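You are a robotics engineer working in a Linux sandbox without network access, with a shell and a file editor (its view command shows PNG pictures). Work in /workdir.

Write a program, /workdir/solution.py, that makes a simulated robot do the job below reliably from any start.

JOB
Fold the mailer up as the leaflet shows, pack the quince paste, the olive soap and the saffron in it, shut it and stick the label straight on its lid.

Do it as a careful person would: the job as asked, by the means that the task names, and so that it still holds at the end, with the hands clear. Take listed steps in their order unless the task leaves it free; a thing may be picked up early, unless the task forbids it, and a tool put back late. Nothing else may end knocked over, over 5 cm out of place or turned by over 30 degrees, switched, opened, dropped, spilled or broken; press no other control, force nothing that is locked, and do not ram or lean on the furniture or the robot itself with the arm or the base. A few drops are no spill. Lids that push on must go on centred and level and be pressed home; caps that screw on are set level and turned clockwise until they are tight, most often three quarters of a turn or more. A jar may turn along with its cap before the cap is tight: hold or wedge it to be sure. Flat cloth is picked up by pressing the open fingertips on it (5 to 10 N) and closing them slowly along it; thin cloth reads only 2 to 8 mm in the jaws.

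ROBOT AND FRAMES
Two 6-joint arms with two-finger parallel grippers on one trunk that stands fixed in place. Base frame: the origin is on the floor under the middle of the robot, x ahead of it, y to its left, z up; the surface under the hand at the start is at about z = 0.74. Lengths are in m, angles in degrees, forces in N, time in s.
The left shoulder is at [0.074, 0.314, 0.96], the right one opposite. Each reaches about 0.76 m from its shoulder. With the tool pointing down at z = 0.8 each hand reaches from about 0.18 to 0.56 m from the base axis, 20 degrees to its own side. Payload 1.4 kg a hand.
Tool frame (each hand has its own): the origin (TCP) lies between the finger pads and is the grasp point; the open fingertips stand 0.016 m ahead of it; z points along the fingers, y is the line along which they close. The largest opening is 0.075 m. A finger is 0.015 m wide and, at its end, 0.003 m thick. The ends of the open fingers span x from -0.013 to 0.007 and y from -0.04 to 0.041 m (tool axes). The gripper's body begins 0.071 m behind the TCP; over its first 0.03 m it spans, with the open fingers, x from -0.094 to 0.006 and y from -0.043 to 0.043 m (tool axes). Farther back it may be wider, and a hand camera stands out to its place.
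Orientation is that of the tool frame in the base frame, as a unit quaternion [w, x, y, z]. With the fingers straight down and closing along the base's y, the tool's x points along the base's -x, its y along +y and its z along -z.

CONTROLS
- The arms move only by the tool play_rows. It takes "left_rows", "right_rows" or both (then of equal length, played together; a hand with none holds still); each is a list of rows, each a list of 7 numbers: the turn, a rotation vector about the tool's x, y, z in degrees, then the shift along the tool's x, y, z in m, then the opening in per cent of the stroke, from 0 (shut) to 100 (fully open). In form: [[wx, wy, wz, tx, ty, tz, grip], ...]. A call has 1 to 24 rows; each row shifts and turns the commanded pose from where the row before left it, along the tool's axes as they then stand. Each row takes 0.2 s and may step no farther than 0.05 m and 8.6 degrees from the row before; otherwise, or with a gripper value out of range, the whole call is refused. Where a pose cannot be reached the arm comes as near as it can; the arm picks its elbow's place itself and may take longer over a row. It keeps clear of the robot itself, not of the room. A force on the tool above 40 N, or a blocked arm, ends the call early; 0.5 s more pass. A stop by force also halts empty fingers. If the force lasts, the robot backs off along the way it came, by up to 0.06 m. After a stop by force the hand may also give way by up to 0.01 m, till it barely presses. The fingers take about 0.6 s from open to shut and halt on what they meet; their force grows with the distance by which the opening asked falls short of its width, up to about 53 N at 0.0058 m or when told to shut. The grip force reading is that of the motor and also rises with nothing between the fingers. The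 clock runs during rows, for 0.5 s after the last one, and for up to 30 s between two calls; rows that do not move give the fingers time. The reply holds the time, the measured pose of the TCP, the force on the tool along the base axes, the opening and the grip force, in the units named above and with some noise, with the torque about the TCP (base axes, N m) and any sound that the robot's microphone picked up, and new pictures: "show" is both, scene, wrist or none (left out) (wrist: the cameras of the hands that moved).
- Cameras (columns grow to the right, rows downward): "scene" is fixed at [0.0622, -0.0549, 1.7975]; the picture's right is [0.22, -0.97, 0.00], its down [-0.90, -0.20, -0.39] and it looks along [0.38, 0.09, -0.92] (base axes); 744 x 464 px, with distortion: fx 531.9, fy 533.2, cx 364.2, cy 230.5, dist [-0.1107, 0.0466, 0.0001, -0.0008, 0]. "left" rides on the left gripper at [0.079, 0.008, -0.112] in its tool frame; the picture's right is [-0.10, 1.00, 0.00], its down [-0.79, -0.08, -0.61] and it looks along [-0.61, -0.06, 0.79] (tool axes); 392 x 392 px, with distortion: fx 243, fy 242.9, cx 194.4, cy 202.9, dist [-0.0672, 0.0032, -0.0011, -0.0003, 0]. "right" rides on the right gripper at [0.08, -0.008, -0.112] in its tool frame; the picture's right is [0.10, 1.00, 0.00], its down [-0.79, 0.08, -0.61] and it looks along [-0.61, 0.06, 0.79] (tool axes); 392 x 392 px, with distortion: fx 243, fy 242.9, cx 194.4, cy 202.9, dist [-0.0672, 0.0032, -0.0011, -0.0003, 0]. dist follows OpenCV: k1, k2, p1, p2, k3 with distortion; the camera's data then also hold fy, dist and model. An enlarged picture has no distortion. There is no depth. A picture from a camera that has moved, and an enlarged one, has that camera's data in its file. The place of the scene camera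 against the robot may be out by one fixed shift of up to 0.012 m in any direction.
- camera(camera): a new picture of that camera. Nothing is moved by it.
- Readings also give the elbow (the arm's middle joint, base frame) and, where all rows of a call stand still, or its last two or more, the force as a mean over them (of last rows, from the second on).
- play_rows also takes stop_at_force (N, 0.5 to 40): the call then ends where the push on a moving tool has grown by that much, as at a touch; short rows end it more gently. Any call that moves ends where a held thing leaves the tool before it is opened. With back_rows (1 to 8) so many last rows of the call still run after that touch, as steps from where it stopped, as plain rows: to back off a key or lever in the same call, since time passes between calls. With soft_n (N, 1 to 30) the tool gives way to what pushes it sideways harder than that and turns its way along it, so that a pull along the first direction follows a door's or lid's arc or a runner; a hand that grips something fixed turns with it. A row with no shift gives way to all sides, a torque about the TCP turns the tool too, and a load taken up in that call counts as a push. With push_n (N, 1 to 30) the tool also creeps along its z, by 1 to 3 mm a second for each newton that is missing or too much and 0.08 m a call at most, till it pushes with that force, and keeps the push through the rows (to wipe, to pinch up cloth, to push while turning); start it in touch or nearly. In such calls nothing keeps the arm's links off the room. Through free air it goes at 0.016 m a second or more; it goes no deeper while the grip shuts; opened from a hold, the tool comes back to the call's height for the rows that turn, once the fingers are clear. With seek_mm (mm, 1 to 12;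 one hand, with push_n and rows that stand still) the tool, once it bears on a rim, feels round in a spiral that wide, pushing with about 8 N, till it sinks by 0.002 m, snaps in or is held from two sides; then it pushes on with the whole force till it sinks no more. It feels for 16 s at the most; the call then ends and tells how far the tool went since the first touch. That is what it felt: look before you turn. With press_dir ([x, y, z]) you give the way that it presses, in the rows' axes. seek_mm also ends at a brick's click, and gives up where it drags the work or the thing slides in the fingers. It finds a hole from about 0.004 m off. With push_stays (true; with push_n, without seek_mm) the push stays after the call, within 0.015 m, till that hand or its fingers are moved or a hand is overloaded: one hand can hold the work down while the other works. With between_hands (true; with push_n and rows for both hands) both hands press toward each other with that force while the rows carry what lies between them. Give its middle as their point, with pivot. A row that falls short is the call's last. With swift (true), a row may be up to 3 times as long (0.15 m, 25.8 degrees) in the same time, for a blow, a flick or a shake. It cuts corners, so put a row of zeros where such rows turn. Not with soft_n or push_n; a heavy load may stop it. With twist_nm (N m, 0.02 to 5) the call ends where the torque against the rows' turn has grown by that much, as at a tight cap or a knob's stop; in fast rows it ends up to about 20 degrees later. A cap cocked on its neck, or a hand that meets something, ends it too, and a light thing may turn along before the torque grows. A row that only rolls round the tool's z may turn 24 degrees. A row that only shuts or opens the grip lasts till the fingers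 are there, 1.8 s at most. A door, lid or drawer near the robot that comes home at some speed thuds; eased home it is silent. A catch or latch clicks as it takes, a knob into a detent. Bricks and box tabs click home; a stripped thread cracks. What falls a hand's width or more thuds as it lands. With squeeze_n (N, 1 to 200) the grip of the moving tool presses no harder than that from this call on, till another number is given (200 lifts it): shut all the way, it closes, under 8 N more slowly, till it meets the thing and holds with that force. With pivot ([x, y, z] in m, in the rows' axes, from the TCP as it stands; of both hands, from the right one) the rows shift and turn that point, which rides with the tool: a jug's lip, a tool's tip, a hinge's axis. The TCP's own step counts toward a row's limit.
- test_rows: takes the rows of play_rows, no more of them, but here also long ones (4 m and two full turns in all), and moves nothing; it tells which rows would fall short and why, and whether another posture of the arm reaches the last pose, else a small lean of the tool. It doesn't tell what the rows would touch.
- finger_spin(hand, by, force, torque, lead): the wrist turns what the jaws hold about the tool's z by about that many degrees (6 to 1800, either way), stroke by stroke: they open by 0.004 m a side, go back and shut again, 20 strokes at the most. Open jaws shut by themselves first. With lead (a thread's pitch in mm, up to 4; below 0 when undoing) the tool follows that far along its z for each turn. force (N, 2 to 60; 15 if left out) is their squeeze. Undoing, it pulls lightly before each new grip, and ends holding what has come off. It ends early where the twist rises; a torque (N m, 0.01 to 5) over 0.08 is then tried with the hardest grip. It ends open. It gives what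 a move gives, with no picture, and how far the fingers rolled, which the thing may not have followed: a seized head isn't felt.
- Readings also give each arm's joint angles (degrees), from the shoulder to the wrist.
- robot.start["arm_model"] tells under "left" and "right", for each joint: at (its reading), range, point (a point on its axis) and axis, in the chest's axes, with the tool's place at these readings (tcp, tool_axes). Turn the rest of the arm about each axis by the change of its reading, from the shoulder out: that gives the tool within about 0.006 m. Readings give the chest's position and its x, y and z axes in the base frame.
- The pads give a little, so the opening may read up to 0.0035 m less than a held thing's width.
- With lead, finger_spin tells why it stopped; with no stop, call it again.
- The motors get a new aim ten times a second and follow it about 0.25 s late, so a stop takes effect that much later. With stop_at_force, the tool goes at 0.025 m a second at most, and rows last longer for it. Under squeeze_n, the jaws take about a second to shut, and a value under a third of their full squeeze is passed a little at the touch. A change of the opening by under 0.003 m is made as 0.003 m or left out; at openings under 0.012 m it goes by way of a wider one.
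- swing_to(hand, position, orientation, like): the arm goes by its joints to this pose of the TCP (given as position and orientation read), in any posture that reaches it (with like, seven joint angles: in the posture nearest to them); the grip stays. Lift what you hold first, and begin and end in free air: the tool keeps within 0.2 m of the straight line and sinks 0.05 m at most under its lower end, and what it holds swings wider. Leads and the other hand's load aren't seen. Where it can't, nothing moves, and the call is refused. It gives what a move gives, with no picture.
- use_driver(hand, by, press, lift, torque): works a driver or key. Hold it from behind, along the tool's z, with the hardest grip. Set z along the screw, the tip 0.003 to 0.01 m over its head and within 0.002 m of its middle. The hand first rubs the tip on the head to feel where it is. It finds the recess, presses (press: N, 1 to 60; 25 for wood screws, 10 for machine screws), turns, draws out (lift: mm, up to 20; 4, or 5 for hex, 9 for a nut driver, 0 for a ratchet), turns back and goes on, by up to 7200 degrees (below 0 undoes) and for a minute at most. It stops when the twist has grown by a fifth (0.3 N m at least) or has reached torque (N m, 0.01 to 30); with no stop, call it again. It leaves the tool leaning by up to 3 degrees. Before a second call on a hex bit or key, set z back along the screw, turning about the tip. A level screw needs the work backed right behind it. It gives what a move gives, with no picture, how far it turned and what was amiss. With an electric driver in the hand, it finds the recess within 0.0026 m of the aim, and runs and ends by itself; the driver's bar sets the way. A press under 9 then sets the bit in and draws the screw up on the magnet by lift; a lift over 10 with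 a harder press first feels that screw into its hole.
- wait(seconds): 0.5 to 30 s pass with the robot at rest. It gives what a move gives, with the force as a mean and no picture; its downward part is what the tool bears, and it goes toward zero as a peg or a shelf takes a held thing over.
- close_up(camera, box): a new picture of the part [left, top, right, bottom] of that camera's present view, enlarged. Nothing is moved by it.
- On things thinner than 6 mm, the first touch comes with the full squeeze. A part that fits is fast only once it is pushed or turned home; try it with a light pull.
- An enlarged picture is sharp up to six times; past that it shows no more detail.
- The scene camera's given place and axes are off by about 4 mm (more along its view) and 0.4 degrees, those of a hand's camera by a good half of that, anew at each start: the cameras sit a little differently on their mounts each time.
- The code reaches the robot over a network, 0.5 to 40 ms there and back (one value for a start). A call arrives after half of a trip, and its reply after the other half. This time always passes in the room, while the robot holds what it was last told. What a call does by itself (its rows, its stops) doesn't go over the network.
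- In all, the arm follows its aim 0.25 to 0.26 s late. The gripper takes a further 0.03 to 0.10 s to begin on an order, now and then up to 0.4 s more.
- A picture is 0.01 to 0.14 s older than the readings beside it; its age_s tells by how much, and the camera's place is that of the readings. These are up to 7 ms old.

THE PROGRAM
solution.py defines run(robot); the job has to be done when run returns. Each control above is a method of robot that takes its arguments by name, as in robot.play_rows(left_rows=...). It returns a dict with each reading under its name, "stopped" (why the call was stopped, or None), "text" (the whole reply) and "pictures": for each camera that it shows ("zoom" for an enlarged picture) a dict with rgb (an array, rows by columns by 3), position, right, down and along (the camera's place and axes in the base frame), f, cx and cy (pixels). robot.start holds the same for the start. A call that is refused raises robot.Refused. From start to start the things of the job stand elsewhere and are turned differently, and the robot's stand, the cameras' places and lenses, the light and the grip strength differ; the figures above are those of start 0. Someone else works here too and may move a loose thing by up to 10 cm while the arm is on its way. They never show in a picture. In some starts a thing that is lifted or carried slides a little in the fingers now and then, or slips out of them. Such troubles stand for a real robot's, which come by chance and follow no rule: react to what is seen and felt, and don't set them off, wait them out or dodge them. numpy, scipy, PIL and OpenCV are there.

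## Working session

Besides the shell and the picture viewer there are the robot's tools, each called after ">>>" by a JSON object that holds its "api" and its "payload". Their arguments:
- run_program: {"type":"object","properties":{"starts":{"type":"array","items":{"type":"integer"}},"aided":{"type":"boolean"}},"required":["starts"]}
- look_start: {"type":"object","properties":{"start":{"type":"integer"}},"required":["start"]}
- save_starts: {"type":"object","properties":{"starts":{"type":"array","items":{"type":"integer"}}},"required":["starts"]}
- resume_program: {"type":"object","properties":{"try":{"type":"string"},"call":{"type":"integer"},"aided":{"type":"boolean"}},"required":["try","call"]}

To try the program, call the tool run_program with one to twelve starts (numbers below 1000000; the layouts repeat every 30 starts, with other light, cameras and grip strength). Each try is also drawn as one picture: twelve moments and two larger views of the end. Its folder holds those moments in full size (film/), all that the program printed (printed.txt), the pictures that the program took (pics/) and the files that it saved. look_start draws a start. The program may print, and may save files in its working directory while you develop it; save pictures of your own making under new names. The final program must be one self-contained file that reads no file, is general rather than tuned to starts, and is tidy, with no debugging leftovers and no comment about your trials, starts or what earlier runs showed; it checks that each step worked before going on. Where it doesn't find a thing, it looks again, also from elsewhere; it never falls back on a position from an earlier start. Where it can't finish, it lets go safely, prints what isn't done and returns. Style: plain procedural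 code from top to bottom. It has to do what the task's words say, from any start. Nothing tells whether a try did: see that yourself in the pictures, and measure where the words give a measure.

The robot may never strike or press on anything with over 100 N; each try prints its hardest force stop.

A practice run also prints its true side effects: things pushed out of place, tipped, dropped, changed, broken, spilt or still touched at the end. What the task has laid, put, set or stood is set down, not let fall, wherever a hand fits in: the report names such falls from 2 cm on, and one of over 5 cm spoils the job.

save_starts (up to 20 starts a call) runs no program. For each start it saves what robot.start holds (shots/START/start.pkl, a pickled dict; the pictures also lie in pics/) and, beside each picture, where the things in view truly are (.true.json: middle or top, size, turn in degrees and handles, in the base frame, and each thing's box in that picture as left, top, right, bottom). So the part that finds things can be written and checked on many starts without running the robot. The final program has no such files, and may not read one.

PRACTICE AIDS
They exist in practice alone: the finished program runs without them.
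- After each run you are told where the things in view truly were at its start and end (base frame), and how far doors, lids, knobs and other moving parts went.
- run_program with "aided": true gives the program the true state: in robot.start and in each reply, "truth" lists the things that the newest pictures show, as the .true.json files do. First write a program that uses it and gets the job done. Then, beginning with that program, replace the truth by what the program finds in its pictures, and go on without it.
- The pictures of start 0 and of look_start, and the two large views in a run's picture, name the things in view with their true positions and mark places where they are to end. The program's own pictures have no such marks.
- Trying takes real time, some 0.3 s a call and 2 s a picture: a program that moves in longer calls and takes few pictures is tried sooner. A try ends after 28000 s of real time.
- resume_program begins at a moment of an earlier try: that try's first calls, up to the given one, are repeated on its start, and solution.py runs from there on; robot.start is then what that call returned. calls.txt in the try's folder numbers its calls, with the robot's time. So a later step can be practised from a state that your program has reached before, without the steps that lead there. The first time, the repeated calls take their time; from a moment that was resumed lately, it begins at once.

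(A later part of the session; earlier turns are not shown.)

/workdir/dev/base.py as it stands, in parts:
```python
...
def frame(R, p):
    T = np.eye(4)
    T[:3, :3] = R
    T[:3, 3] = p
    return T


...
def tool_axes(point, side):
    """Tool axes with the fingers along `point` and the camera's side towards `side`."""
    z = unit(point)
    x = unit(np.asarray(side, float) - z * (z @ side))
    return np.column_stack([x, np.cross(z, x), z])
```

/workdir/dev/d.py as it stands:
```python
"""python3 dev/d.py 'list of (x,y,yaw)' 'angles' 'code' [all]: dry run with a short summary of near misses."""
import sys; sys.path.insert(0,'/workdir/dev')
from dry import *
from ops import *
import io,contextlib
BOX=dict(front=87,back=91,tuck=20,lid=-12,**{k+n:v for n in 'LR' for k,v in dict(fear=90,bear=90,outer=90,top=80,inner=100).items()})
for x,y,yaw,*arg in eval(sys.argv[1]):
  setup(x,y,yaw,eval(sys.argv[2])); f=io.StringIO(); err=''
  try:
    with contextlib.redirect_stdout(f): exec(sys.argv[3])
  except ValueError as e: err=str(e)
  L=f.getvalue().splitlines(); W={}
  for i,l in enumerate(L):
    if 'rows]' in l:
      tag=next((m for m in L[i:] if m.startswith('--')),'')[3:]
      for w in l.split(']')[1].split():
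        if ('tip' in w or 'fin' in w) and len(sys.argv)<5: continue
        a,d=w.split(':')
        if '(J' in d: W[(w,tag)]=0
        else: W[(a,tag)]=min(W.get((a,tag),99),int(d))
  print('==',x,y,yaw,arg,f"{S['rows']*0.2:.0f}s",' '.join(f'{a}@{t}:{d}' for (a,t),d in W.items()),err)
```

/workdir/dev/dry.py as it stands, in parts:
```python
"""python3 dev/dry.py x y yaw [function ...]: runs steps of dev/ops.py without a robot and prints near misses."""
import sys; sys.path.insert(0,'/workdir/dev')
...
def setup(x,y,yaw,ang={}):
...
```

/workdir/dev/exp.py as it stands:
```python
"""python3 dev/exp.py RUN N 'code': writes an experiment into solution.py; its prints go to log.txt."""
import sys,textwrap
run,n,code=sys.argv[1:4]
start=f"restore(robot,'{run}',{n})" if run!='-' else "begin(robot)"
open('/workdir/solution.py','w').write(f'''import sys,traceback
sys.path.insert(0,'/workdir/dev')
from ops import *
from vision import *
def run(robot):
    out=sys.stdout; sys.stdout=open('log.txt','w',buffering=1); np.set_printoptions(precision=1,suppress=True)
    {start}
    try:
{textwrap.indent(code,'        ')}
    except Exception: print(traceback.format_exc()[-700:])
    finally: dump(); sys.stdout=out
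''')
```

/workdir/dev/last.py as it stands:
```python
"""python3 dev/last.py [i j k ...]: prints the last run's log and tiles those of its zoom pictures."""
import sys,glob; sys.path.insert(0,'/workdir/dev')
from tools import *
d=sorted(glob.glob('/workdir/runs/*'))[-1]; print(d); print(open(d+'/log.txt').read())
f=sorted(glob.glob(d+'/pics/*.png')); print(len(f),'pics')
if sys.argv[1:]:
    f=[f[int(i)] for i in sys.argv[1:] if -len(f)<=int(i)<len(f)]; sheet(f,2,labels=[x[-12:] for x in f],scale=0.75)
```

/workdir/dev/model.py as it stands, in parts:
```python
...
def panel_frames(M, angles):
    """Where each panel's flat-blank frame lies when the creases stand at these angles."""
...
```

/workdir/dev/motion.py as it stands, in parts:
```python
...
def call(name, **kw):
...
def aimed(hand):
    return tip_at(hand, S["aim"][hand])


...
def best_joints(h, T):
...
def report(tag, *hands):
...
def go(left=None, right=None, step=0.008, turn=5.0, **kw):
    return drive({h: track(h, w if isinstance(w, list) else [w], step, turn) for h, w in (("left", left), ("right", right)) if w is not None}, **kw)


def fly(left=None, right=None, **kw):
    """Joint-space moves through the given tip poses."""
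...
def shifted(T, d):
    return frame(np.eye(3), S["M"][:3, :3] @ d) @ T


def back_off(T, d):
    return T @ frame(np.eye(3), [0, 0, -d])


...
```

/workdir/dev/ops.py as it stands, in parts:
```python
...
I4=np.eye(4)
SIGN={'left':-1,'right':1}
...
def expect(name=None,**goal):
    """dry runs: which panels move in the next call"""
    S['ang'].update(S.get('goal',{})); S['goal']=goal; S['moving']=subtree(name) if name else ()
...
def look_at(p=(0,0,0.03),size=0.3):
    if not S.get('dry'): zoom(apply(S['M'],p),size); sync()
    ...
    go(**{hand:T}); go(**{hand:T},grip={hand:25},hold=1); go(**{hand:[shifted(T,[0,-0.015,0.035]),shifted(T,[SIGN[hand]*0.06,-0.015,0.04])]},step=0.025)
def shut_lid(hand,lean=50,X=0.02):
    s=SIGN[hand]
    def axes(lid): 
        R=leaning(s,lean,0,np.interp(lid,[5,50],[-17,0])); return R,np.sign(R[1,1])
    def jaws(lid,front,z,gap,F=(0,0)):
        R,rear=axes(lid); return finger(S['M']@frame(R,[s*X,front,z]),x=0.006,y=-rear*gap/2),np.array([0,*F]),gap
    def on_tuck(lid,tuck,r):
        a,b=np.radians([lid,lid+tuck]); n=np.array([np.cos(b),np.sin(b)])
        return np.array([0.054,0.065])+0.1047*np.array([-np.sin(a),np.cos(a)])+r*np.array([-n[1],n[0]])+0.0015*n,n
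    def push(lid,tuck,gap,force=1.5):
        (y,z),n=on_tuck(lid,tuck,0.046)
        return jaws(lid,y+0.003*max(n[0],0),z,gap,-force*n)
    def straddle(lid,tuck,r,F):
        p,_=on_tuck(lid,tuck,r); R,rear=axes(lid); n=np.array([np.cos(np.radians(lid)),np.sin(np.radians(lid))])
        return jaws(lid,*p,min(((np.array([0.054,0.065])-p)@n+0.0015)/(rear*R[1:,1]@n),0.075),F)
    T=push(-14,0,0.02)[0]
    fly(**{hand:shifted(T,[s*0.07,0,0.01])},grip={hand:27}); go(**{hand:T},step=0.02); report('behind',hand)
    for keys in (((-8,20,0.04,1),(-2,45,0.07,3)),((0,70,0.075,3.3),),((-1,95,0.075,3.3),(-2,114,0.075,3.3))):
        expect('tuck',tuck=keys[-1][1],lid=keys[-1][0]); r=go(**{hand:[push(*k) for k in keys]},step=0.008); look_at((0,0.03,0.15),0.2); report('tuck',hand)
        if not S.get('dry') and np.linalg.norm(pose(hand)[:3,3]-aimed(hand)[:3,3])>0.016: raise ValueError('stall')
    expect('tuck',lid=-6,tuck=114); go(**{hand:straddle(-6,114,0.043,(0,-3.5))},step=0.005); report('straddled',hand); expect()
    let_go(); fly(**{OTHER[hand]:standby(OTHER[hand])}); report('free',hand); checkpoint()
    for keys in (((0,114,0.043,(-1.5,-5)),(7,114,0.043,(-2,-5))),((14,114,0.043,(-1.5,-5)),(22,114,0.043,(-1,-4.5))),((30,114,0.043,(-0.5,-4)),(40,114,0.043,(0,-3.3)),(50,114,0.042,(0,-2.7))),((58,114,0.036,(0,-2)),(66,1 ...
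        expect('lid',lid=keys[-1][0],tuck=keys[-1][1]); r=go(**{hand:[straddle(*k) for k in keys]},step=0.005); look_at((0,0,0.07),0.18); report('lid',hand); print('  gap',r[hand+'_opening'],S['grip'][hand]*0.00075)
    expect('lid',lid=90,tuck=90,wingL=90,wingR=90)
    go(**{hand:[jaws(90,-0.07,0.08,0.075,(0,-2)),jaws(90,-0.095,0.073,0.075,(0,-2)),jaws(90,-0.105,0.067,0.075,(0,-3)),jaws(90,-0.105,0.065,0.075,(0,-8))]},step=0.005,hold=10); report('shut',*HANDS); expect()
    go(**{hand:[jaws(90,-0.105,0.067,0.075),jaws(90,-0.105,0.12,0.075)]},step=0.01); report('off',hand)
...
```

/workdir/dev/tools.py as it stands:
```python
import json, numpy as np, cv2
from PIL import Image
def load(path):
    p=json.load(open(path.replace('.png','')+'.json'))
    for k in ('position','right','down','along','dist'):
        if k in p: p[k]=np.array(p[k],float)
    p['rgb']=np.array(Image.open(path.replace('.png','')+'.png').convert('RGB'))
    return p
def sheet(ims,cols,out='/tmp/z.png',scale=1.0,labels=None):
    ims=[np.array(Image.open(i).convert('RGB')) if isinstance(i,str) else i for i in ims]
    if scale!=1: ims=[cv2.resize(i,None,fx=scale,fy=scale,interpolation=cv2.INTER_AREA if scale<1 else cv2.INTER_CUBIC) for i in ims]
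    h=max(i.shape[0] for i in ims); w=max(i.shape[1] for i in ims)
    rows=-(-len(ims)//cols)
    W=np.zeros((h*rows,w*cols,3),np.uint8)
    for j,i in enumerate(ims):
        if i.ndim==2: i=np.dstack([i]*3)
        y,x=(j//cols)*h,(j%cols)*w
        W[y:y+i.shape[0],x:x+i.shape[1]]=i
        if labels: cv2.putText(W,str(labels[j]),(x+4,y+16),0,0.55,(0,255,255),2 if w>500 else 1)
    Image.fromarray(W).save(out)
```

View /tmp/z.png

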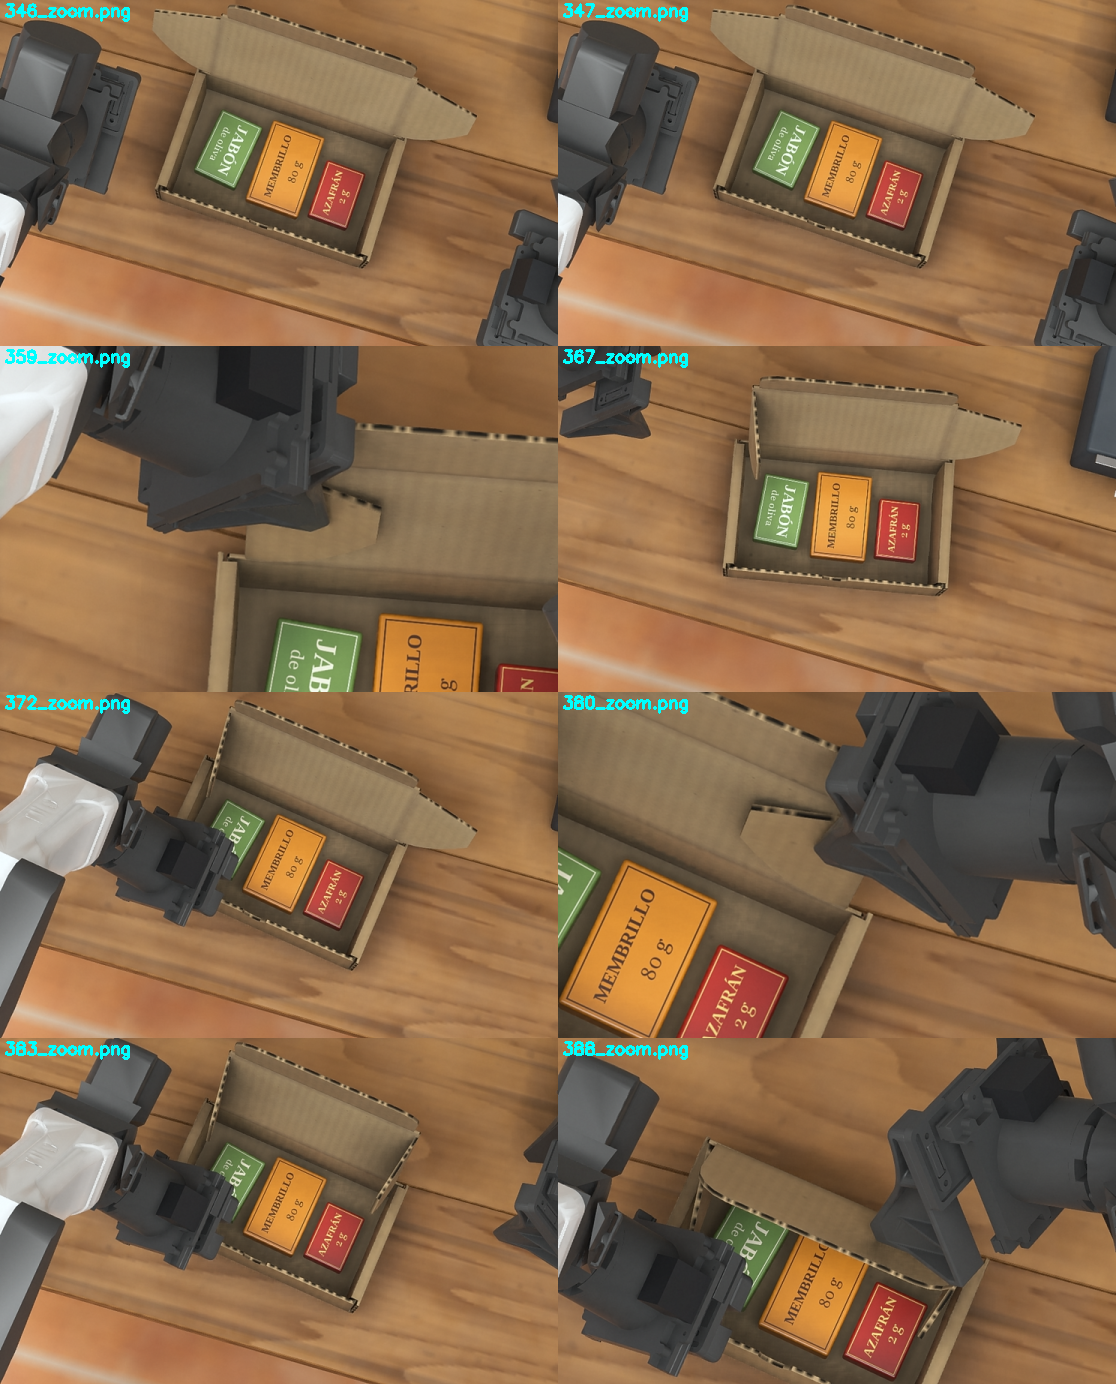

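```bash
cd /workdir && for r in 056 057 058 059 060 061 062 063; do echo == $r; grep -E "tuck \||behind|straddled| lid \||shut|free" runs/${r}_start10/log.txt | sed -E 's/(fear|bear|inner|outer|top)[LR]:[0-9]* ?//g' | cut -c1-170 | head -9; done
```

```text
== 056
328 tuck |l p[-8, 47, 168] e[9, 7, 12] F[-1, 0, 6] |M [385, 43, 741] -82 t0 back:90 front:89 lid:-6 tuck:104 wingL:100 wingR:100
330 lid |l p[-1, 9, 161] e[15, 3, 24] F[1, 1, 6] |r p[88, -32, 48] e[1, -1, 0] F[0, 1, 10] |M [385, 43, 741] -82 t0 front:89 lid:-14 tuck:115 wingL:100 wingR:100
333 free |l p[-1, 8, 161] e[15, 2, 24] F[0, 1, 7] |M [384, 43, 741] -82 t0 back:90 lid:-14 tuck:115 wingL:100 wingR:100
335 lid |l p[-12, -24, 89] e[-2, -5, -8] F[0, 0, 1] |r p[159, -42, 90] e[2, 0, 2] F[-2, 2, 0] |M [394, 49, 741] -87 t0 back:89 front:89 lid:-15 wingL:85
337 lid |l p[-17, -16, 74] e[-2, -6, -8] F[0, -1, 2] |r p[161, -38, 90] e[2, 0, 2] F[-2, 1, 0] |M [396, 50, 741] -89 t0 back:89 front:89 lid:-15 wingL:79
339 shut |l p[-38, -89, 41] e[-22, -22, -28] F[0, 0, 1] |r p[161, -38, 90] e[2, 0, 2] F[-2, 1, -1] |M [396, 50, 741] -89 t0 front:89 
== 057
328 tuck |l p[-9, 94, 189] e[7, 26, 26] F[1, 3, 6] |M [385, 43, 741] -82 t0 back:90 front:89 lid:-6 tuck:41 wingL:100 wingR:100
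330 lid |l p[-11, 78, 185] e[4, 50, 33] F[-1, 12, 5] |r p[88, -32, 48] e[1, -2, 0] F[1, -2, 12] |M [383, 43, 741] -81 t0 back:90 front:89 lid:-4 tuck:47 wingL:100 wingR:1
332 lid |l p[-13, 74, 184] e[3, 68, 48] F[-3, 9, 9] |r p[89, -32, 48] e[1, -1, 0] F[1, -2, 12] |M [383, 43, 741] -81 t0 back:90 front:89 lid:-4 tuck:54 wingL:100 wingR:10
335 free |l p[-7, 11, 159] e[9, 5, 22] F[-1, 1, 5] |M [374, 37, 741] -77 t0 back:91 lid:31 tuck:21 wingL:99 wingR:100
337 lid |l p[-10, 29, 101] e[6, 7, 4] F[0, 2, 4] |r p[140, -44, 91] e[2, 0, 3] F[-1, 2, 1] |M [358, 36, 741] -71 t0 back:91 lid:61 tuck:21 wingL:99 wingR:100
339 lid |l p[-16, -10, 80] e[0, -2, -3] F[0, 1, 4] |r p[140, -44, 91] e[2, 0, 3] F[-1, 2, 0] |M [358, 36, 741] -71 t0 back:91 front:89 lid:83 tuck:21 wingL:99
341 shut |l p[-13, -60, 71] e[3, 7, 1] F[0, 2, 10] |r p[141, -45, 90] e[2, 0, 2] F[0, 2, -1] |M [358, 36, 741] -71 t0 front:90 lid:87 tuck:23 wingL:99
    shut_lid('left',50); fly(left=standby('left'),right=standby('right')); call('wait',seconds=5); look_at(); report('end'); checkpoint()
== 058
328 tuck |l p[-15, 59, 209] e[1, 5, 0] F[2, 8, 2] |M [385, 43, 741] -82 t0 back:90 front:89 lid:-6 tuck:48 wingL:100 wingR:100
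329 tuck |l p[-15, 52, 195] e[1, 6, 3] F[1, 6, 4] |M [385, 43, 741] -82 t0 back:90 front:89 lid:-4 tuck:72 wingL:100 wingR:100
330 tuck |l p[-11, 57, 169] e[6, 5, 10] F[0, -6, 8] |M [385, 43, 741] -82 t0 back:90 front:89 lid:-5 tuck:104 wingL:100 wingR:100
332 lid |l p[-8, 39, 170] e[8, 17, 20] F[1, 8, 6] |r p[90, -32, 47] e[2, -2, -1] F[2, -1, 10] |M [385, 43, 741] -82 t0 back:90 front:89 lid:-5 tuck:104 wingL:100 wingR:10
334 lid |l p[1, 18, 162] e[17, 12, 26] F[2, 2, 7] |r p[90, -32, 47] e[2, -2, -1] F[0, -1, 10] |M [385, 43, 741] -82 t0 front:89 lid:-17 tuck:115 wingL:100 wingR:100
337 free |l p[1, 15, 162] e[17, 9, 26] F[0, 0, 8] |M [385, 43, 742] -82 t0 lid:-16 tuck:115 wingL:100 wingR:100
339 lid |l p[-21, -15, 85] e[-5, -8, -11] F[-1, 0, 3] |r p[150, -45, 90] e[3, 0, 2] F[-3, 1, -1] |M [385, 43, 741] -82 t0 back:89 front:89 lid:-17 wingL:76
341 lid |l p[-19, -14, 73] e[-3, -6, -9] F[0, 0, 2] |r p[150, -45, 91] e[3, 1, 3] F[-2, 2, -1] |M [385, 43, 741] -82 t0 back:89 front:89 lid:-15 wingL:74
343 shut |l p[-44, -90, 38] e[-27, -22, -32] F[-1, 0, 2] |r p[150, -45, 90] e[3, 0, 2] F[-2, 1, -1] |M [385, 43, 741] -82 t0 front:89 wingR:100
== 059
328 tuck |l p[-24, 65, 197] e[2, 1, 0] F[2, 4, 2] |M [385, 43, 741] -82 t0 back:90 front:89 lid:-6 tuck:51 wingL:100 wingR:100
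329 tuck |l p[-25, 46, 177] e[2, -3, -1] F[1, 3, 2] |M [385, 43, 741] -82 t0 back:90 front:89 lid:-6 tuck:80 wingL:100 wingR:100
330 tuck |l p[-27, 47, 153] e[0, -4, 8] F[-1, -3, 8] |M [385, 43, 741] -82 t0 front:89 lid:-6 tuck:104 wingL:100 wingR:100
332 lid |l p[-19, 45, 162] e[4, 16, 17] F[-2, 7, 7] |r p[89, -32, 48] e[1, -2, 0] F[0, 1, 10] |M [384, 43, 742] -82 t0 front:89 lid:-6 tuck:104 wingL:100 wingR:100
334 lid |l p[-14, 42, 165] e[7, 32, 33] F[-3, 7, 10] |r p[89, -31, 48] e[1, -1, 0] F[0, 1, 10] |M [384, 43, 741] -82 t0 front:89 lid:-6 tuck:104 wingL:100 wingR:100
337 free |l p[1, 14, 167] e[22, 4, 35] F[1, 2, 10] |M [361, -32, 751] -82 t6 front:89 lid:-9 tuck:104 wingL:99 wingR:100
339 lid |l p[-43, 45, 174] e[45, 20, 77] F[-2, -2, 21] |r p[86, -37, 70] e[11, -26, -18] F[-3, 4, -10] |M [361, -33, 750] -82 t5 front:89 lid:-8 tuck:104 wingL:99 wingR:1
341 lid |l p[-68, 35, 81] e[-1, 5, -1] F[0, 0, 3] |r p[19, -21, 80] e[2, -14, -8] F[-1, 1, -2] |M [358, -91, 741] -60 t0 front:90 lid:-12 wingL:98 wingR:99
343 shut |l p[-21, -17, 75] e[-5, 50, 6] F[-6, 9, 15] |r p[38, -38, 77] e[21, -31, -11] F[4, -1, -1] |M [383, -145, 742] -23 t0 back:91 front:90 lid:-11 tuck:45 wingL:100
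== 060
327 tuck |l p[-23, 77, 206] e[3, 13, 9] F[1, 9, 4] |M [393, 66, 741] -79 t0 back:91 front:90 lid:-4 tuck:26 wingL:100 wingR:100
328 tuck |l p[-22, 80, 200] e[5, 31, 21] F[0, 10, 7] |M [393, 66, 741] -79 t0 back:91 front:90 lid:-4 tuck:27 wingL:100 wingR:100
329 tuck |l p[-20, 94, 180] e[7, 43, 34] F[-2, 2, 10] |M [393, 66, 741] -79 t0 back:91 front:90 lid:-8 tuck:41 wingL:100 wingR:100
330 straddled |l p[-21, 83, 173] e[1, 36, 19] F[-1, 8, 5] |M [393, 67, 741] -78 t0 back:91 front:90 lid:-7 tuck:36 wingL:100 wingR:100
334 free |l p[-25, 49, 157] e[-2, 3, 3] F[-1, 0, 2] |M [377, 63, 741] -72 t0 back:91 lid:4 tuck:21 wingL:99 wingR:100
336 lid |l p[-17, 69, 125] e[-13, -13, -20] F[0, 1, 0] |M [345, 55, 741] -65 t0 back:91 front:89 lid:8 tuck:21 wingL:99 wingR:100
338 lid |l p[-27, 63, 115] e[-16, -8, -17] F[2, 2, 1] |M [293, 29, 744] -55 t8 back:91 lid:6 tuck:21 wingL:99 wingR:99
340 lid |l p[-6, 36, 87] e[-7, -4, -10] F[1, 1, 3] |M [238, 37, 717] -87 t34 back:90 lid:3 tuck:21 wingL:122 wingR:99
342 lid |l p[-11, -50, 71] e[-6, -6, -11] F[0, 0, 4] |M [273, 45, 55] -94 t89 
== 061
== 062
== 063
326 behind |l p[-17, 106, 210] e[3, -1, -1] F[-3, -8, -2] |M [394, 66, 741] -79 t0 back:90 front:90 lid:-13 tuck:17 wingL:100 wingR:100
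327 tuck |l p[-23, 77, 206] e[3, 13, 9] F[1, 9, 4] |M [393, 66, 741] -79 t0 back:91 front:90 lid:-4 tuck:26 wingL:100 wingR:100
332 tuck |l p[-22, 80, 202] e[5, 31, 23] F[0, 9, 7] |M [393, 66, 741] -79 t0 back:91 front:90 lid:-4 tuck:27 wingL:100 wingR:100
```

```bash
cd /workdir && python3 - <<'E'
s=open('dev/ops.py').read()
s=s.replace("def shut_lid(","""def tuck(hand,lean=50,X=0.035,r=0.038,top=112,low=-18):
    s=SIGN[hand]; c,d=np.cos(np.radians(lean)),np.sin(np.radians(lean))
    def grasp(lid,angle): return S['M']@panel_frames(I4,{'back':91,'lid':lid,'tuck':angle})['tuck']@frame(tool_axes([-s*d,-c,0],[s,0,0]),[s*X,0.2237+r,0])
    T=grasp(-12,18)
    fly(**{hand:back_off(T,0.07)},grip={hand:70}); go(**{hand:T},step=0.02); r_=go(**{hand:T},grip={hand:0},squeeze_n=200,hold=1); print('  gap',r_[hand+'_opening'])
    for a,b in ((18,50),(50,80),(80,top)):
        lid=lambda t: np.interp(t,[18,80],[-12,low])
        expect('lid',lid=lid(b),tuck=b); go(**{hand:[grasp(lid(t),t) for t in np.linspace(a,b,5)[1:]]},step=0.01,turn=6); look_at((0,0.03,0.15),0.2); report('tuck',hand)
    call('wait',seconds=3); report('held',hand)
    expect('lid',lid=-14,tuck=66); go(**{hand:[grasp(low,90),grasp(-14,66)]},step=0.015,turn=7); go(**{hand:aimed(hand)},grip={hand:30},hold=1); expect()
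    go(**{hand:back_off(aimed(hand),0.06)},step=0.025)
def shut_lid(""")
s=s.replace("""    T=push(-14,0,0.02)[0]
    fly(**{hand:shifted(T,[s*0.07,0,0.01])},grip={hand:27}); go(**{hand:T},step=0.02); report('behind',hand)
    for keys in (((-8,20,0.04,1),(-2,45,0.07,3)),((0,70,0.075,3.3),),((-1,95,0.075,3.3),(-2,114,0.075,3.3))):""","""    T=push(-12,45,0.075)[0]
    fly(**{hand:shifted(T,[s*0.03,0,0.03])},grip={hand:100}); go(**{hand:T},step=0.02); report('behind',hand)
    for keys in (((-10,65,0.075,0.5),(-7,85,0.075,1.5)),((-7,100,0.075,2),(-7,114,0.075,2.5))):""")
open('dev/ops.py','w').write(s)
E
python3 dev/d.py "[(0.41,0.10,-98,50,0.035),(0.41,0.10,-98,40,0.03),(0.41,0.10,-98,60,0.04),(0.41,0.10,-90,50,0.035)]" "BOX" "
S['ang'].update(wingL=100,wingR=100)
pinch('left',0.04,1.1,88,0.045); fly(right=standby('right')); tuck('right',*arg); shut_lid('right')" all
```

```text
== 0.41 0.1 -98 [50, 0.035] 18s l.tip1/front@tuck:-3 l.fin1/front@tuck:-2 r.tip1/tuck@tuck:-4 r.fin1/tuck@tuck:-2 ('UNREACHABLE', 'right', np.float64(0.0011), array([ 50.,  45., 132., -88.,  98., -91.]))
== 0.41 0.1 -98 [40, 0.03] 17s l.tip1/front@tuck:-3 l.fin1/front@tuck:-2 r.tip1/tuck@tuck:-3 r.fin1/tuck@tuck:-2 ('UNREACHABLE', 'right', np.float64(0.0139), array([ 55.,  51., 126., -88., 113., -95.]))
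== 0.41 0.1 -98 [60, 0.04] 18s l.tip1/front@tuck:-3 l.fin1/front@tuck:-2 r.tip1/tuck@tuck:-3 r.fin1/tuck@tuck:-3 ('UNREACHABLE', 'right', np.float64(0.0109), array([ 44.,  44., 136., -88.,  82., -91.]))
== 0.41 0.1 -90 [50, 0.035] 17s l.tip1/front@tuck:-3 l.fin1/front@tuck:-2 r.tip1/tuck@tuck:-3 r.fin1/tuck@tuck:-2 ('UNREACHABLE', 'right', np.float64(0.0277), array([ 46.,  49., 131., -88.,  86., -94.]))
```

```bash
cd /workdir && cat > /tmp/s.py <<'E'
import sys; sys.path.insert(0,'/workdir/dev')
from dry import *
from ops import *
for box in ((0.41,0.10,-98),(0.42,0.12,-105),(0.43,0.10,-98),(0.41,0.10,-90)):
  setup(*box,dict(front=87,back=91)); out=[]
  for side in (1,-1):
   for lean in (0,20,30,40,50,60,70):
    s=1;c,d=np.cos(np.radians(lean)),np.sin(np.radians(lean)); ok=[]
    for ab in range(5,111,5):
        T=S['M']@panel_frames(I4,{'back':91,'lid':-18,'tuck':ab+17})['tuck']@frame(tool_axes([-s*d,-c,0],[side,0,0]),[s*0.035,0.2237+0.038,0])
        q,m=best_joints('right',T)
        if m<1e-3 and abs(q[3])<84 and abs(q[5])<114 and q[2]>24: ok.append(ab)
    out.append(f"{side}/{lean}:{ok[0] if ok else ''}-{ok[-1] if ok else ''}")
  print(box,*out)
E
python3 /tmp/s.py
```

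```text
(0.41, 0.1, -98) 1/0:35-95 1/20:15-90 1/30:5-90 1/40:5-90 1/50:5-85 1/60:5-85 1/70:5-85 -1/0:80-90 -1/20:70-85 -1/30:60-85 -1/40:60-85 -1/50:55-85 -1/60:55-85 -1/70:60-95
(0.42, 0.12, -105) 1/0:50-95 1/20:20-95 1/30:5-95 1/40:5-90 1/50:5-90 1/60:5-85 1/70:5-85 -1/0:85-90 -1/20:75-90 -1/30:70-85 -1/40:65-85 -1/50:60-85 -1/60:60-85 -1/70:60-90
(0.43, 0.1, -98) 1/0:40-95 1/20:20-95 1/30:10-90 1/40:5-90 1/50:5-85 1/60:5-85 1/70:5-85 -1/0:80-90 -1/20:65-90 -1/30:60-85 -1/40:55-85 -1/50:55-85 -1/60:55-90 -1/70:55-100
(0.41, 0.1, -90) 1/0:35-95 1/20:15-90 1/30:10-90 1/40:5-85 1/50:5-85 1/60:5-85 1/70:5-85 -1/0:75-90 -1/20:60-85 -1/30:50-85 -1/40:45-85 -1/50:45-90 -1/60:45-90 -1/70:50-100
```

```bash
cd /workdir && sed -i 's/def tuck(hand,lean=50,X=0.035,r=0.038,top=112,low=-18)/def tuck(hand,lean=45,X=0.035,r=0.038,top=105,low=-20)/' dev/ops.py && python3 dev/d.py "[(0.41,0.10,-98,45,0.035),(0.41,0.10,-98,40,0.03)]" "BOX" "
S['ang'].update(wingL=100,wingR=100)
pinch('left',0.04,1.1,88,0.045); fly(right=standby('right')); tuck('right',*arg); shut_lid('right')" all
python3 dev/exp.py 064_start10 325 "
tuck('right'); look_at(); report('rest'); checkpoint(); shut_lid('right'); fly(right=standby('right')); call('wait',seconds=5); look_at(); report('end'); checkpoint()
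"
```

```text
== 0.41 0.1 -98 [45, 0.035] 51s l.tip1/front@tuck:-3 l.fin1/front@tuck:-2 r.tip1/tuck@tuck:-4 l.tip1/front@behind:-3 l.fin1/front@behind:-2 r.tip1/tuck@behind:-3 l.tip1/front@straddled:-3 l.fin1/front@straddled:-2 
== 0.41 0.1 -98 [40, 0.03] 51s l.tip1/front@tuck:-3 l.fin1/front@tuck:-2 r.tip1/tuck@tuck:-4 r.fin1/tuck@tuck:-2 ARMS.body/root1@tuck:32 l.tip1/front@behind:-3 l.fin1/front@behind:-2 ARMS.body/root1@behind:32 r.tip1/tuck@behind:-3 l.tip1/front@straddled:-3 l.fin1/front@straddled:-2 
```

>>> {"api": "resume_program", "payload": {"try": "064_start10", "call": 325, "aided": true}}

```text
start 10: the program ran to its end; ended at 654 s after 30 calls; force stops 0; side effects: parcel lid is still touched; parcel right dust is still touched; picture: runs/065_start10/film.png
truly, at the start (base frame, m): mailer middle [0.517, 0.128, 0.741], turned 13.0 degrees; quince paste middle [0.433, 0.536, 0.749], turned 103.0 degrees; mailer inside top [0.516, 0.132, 0.743], turned 13.0 degrees; olive soap middle [0.586, 0.528, 0.749], turned -175.0 degrees; saffron middle [0.407, -0.254, 0.748], turned -112.0 degrees; label middle [0.505, -0.18, 0.815], turned -90.0 degrees; mailer left inner wall middle [0.325, 0.085, 0.741], turned to 0.0 degrees (shut 90.0, open 0.0); mailer left wall top middle [0.359, 0.092, 0.741], turned to 0.0 degrees (shut 90.0, open 0.0); mailer left lid wing middle [0.376, 0.272, 0.741], turned to 0.0 degrees (shut 90.0, open 0.0); mailer left front ear middle [0.425, 0.02, 0.741], turned to -0.0 degrees (shut 90.0, open 0.0); mailer left back ear middle [0.387, 0.186, 0.741], turned to 0.0 degrees (shut 90.0, open 0.0); mailer left outer wall middle [0.394, 0.1, 0.741], turned to -0.0 degrees (shut 90.0, open 0.0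); mailer lid middle [0.479, 0.295, 0.741], turned to -0.0 degrees (shut 90.0, open 0.0); mailer tuck flap middle [0.462, 0.374, 0.741], turned to -0.0 degrees (shut 90.0, open 0.0); mailer back wall middle [0.498, 0.212, 0.741], turned to -0.0 degrees (shut 90.0, open 0.0); mailer front wall middle [0.536, 0.044, 0.741], turned to 0.0 degrees (shut 90.0, open 0.0)
truly, at the end (base frame, m): mailer middle [0.267, 0.183, 0.738], turned -149.0 degrees; quince paste middle [0.26, 0.174, 0.747], turned -62.0 degrees; mailer inside top [0.268, 0.18, 0.74], turned -149.0 degrees; olive soap middle [0.296, 0.203, 0.761], turned 112.0 degrees; saffron middle [0.209, 0.151, 0.727], turned -61.0 degrees; label middle [0.505, -0.18, 0.815], turned -90.0 degrees; mailer lid middle [0.247, 0.14, 0.857], turned to 2.1 degrees (shut 90.0, open 0.0); mailer back wall middle [0.28, 0.137, 0.778], turned to 91.1 degrees (shut 90.0, open 0.0); mailer right lid wing middle [0.177, 0.123, 0.828], turned to 107.7 degrees (shut 90.0, open 0.0); mailer tuck flap middle [0.211, 0.164, 0.915], turned to 55.4 degrees (shut 90.0, open 0.0); mailer left lid wing middle [0.3, 0.199, 0.876], turned to 99.2 degrees (shut 90.0, open 0.0); mailer right inner wall middle [0.184, 0.14, 0.743], turned to 99.8 degrees (shut 90.0, open 0.0); mailer left wall top middle [0.316, 0.228, 0.828], turned to 81.1 degrees (shut 90.0, open 0.0); mailer left inner wall middle [0.324, 0.226, 0.797], turned to 98.2 degrees (shut 90.0, open 0.0); mailer left outer wall middle [0.331, 0.229, 0.798], turned to 89.6 degrees (shut 90.0, open 0.0); mailer front wall middle [0.23, 0.23, 0.759], turned to 90.4 degrees (shut 90.0, open 0.0)
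truly, parts that move: mailer left inner wall turns from 90 (shut) to 0 (open) degrees: 0 at the start, 0 to 98.3 on the way, 98.2 at the end; mailer left wall top turns from 90 (shut) to 0 (open) degrees: 0 at the start, 0 to 81.1 on the way, 81.1 at the end; mailer left lid wing turns from 90 (shut) to 0 (open) degrees: 0 at the start, 0 to 172 on the way, 99.2 at the end; mailer left front ear turns from 90 (shut) to 0 (open) degrees: -0 at the start, -0 to 89.5 on the way, 89.5 at the end; mailer left back ear turns from 90 (shut) to 0 (open) degrees: 0 at the start, 0 to 89.5 on the way, 89.5 at the end; mailer left outer wall turns from 90 (shut) to 0 (open) degrees: -0 at the start, -0 to 89.7 on the way, 89.6 at the end; mailer lid turns from 90 (shut) to 0 (open) degrees: -0 at the start, -15.9 to 16.4 on the way, 2.1 at the end; mailer tuck flap turns from 90 (shut) to 0 (open) degrees: -0 at the start, -0 to 102.6 on the way, 55.4 at the end
```

```bash
cd /workdir && cat > /tmp/l <<'E'
#!/bin/bash
cd /workdir; python3 dev/last.py "$@" | sed -E 's/(fear|bear|inner|outer|top)[LR]:[0-9]* ?//g'
E
chmod +x /tmp/l; /tmp/l -8 -7 -6 -5 -4 -3 -2 -1
```

```text
/workdir/runs/065_start10
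  gap 0.0021
330 tuck |r p[40, 58, 199] e[4, -1, 2] F[-4, 2, 2] |M [394, 105, 741] -98 t0 back:90 front:90 lid:-12 tuck:46 wingL:100 wingR:100
332 tuck |r p[39, 54, 184] e[4, 1, 2] F[2, 0, 4] |M [395, 105, 741] -98 t0 back:89 front:90 lid:-16 tuck:78 wingR:100
334 tuck |r p[39, 49, 170] e[4, 0, 3] F[4, -2, 4] |M [395, 105, 741] -98 t0 front:90 lid:-15 tuck:103 wingR:100
335 held |r p[38, 49, 170] e[3, 0, 3] F[3, -1, 3] |M [395, 105, 741] -98 t0 front:90 lid:-15 tuck:103 wingR:100
339 rest |M [395, 105, 742] -98 t0 back:90 front:90 lid:-11 tuck:58 wingL:100 wingR:100
checkpoint 339
341 behind |r p[28, 92, 201] e[2, 1, 2] F[3, -3, 1] |M [395, 105, 741] -98 t0 back:90 front:90 lid:-13 tuck:54 wingL:100 wingR:100
343 tuck |r p[30, 61, 173] e[3, 1, 1] F[-4, 7, 1] |M [395, 105, 741] -98 t0 back:91 front:90 tuck:70 wingL:100 wingR:100
345 tuck |r p[31, 68, 146] e[4, 9, -3] F[-1, 2, 2] |M [395, 105, 742] -98 t0 front:90 lid:16 tuck:58 wingL:100 wingR:100
346 straddled |r p[33, 54, 142] e[10, 7, -12] F[-4, 7, 1] |M [395, 105, 742] -98 t1 front:90 lid:16 tuck:57 wingL:100 wingR:100
350 free |r p[35, 48, 139] e[12, 2, -15] F[-1, 3, 0] |M [380, 108, 741] -105 t0 back:91 front:90 lid:9 tuck:55 wingL:100 wingR:100
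checkpoint 350
352 lid |r p[25, 73, 117] e[23, -11, -28] F[-1, 3, -1] |M [344, 116, 742] -115 t0 back:91 front:90 lid:8 tuck:55 wingL:99 wingR:100
  gap 0.0473 0.0478269389375006
354 lid |r p[24, 78, 102] e[27, 5, -29] F[-1, 0, 2] |M [292, 145, 741] -137 t0 back:91 front:90 lid:4 tuck:55 wingL:99 wingR:100
  gap 0.0502 0.05108232750452716
SHORT 355 ["row 17 (row 17: the arm would meet the robot's body; short by 0.006 m and 3.0 degrees)"]
xpect('lid',lid=keys[-1][0],tuck=keys[-1][1]); r=go(**{hand:[straddle(*k) for k in keys]},step=0.005); look_at((0,0,0.07),0.18); report('lid',hand); print('  gap',r[hand+'_opening'],S['grip'][hand]*0.00075)
                                                      ~~^^^^^^^^^^^^^^^^^^^^^^^^^^^^^^^^^^^^^^^^^^^^^^^^^^
  File "/workdir/dev/motion.py", line 242, in go
    return drive({h: track(h, w if isinstance(w, list) else [w], step, turn) for h, w in (("left", left), ("right", right)) if w is not None}, **kw)
  File "/workdir/dev/motion.py", line 233, in drive
    if S.get("strict", True): raise ValueError("stopped")
                              ^^^^^^^^^^^^^^^^^^^^^^^^^^^
ValueError: stopped


9 pics
```

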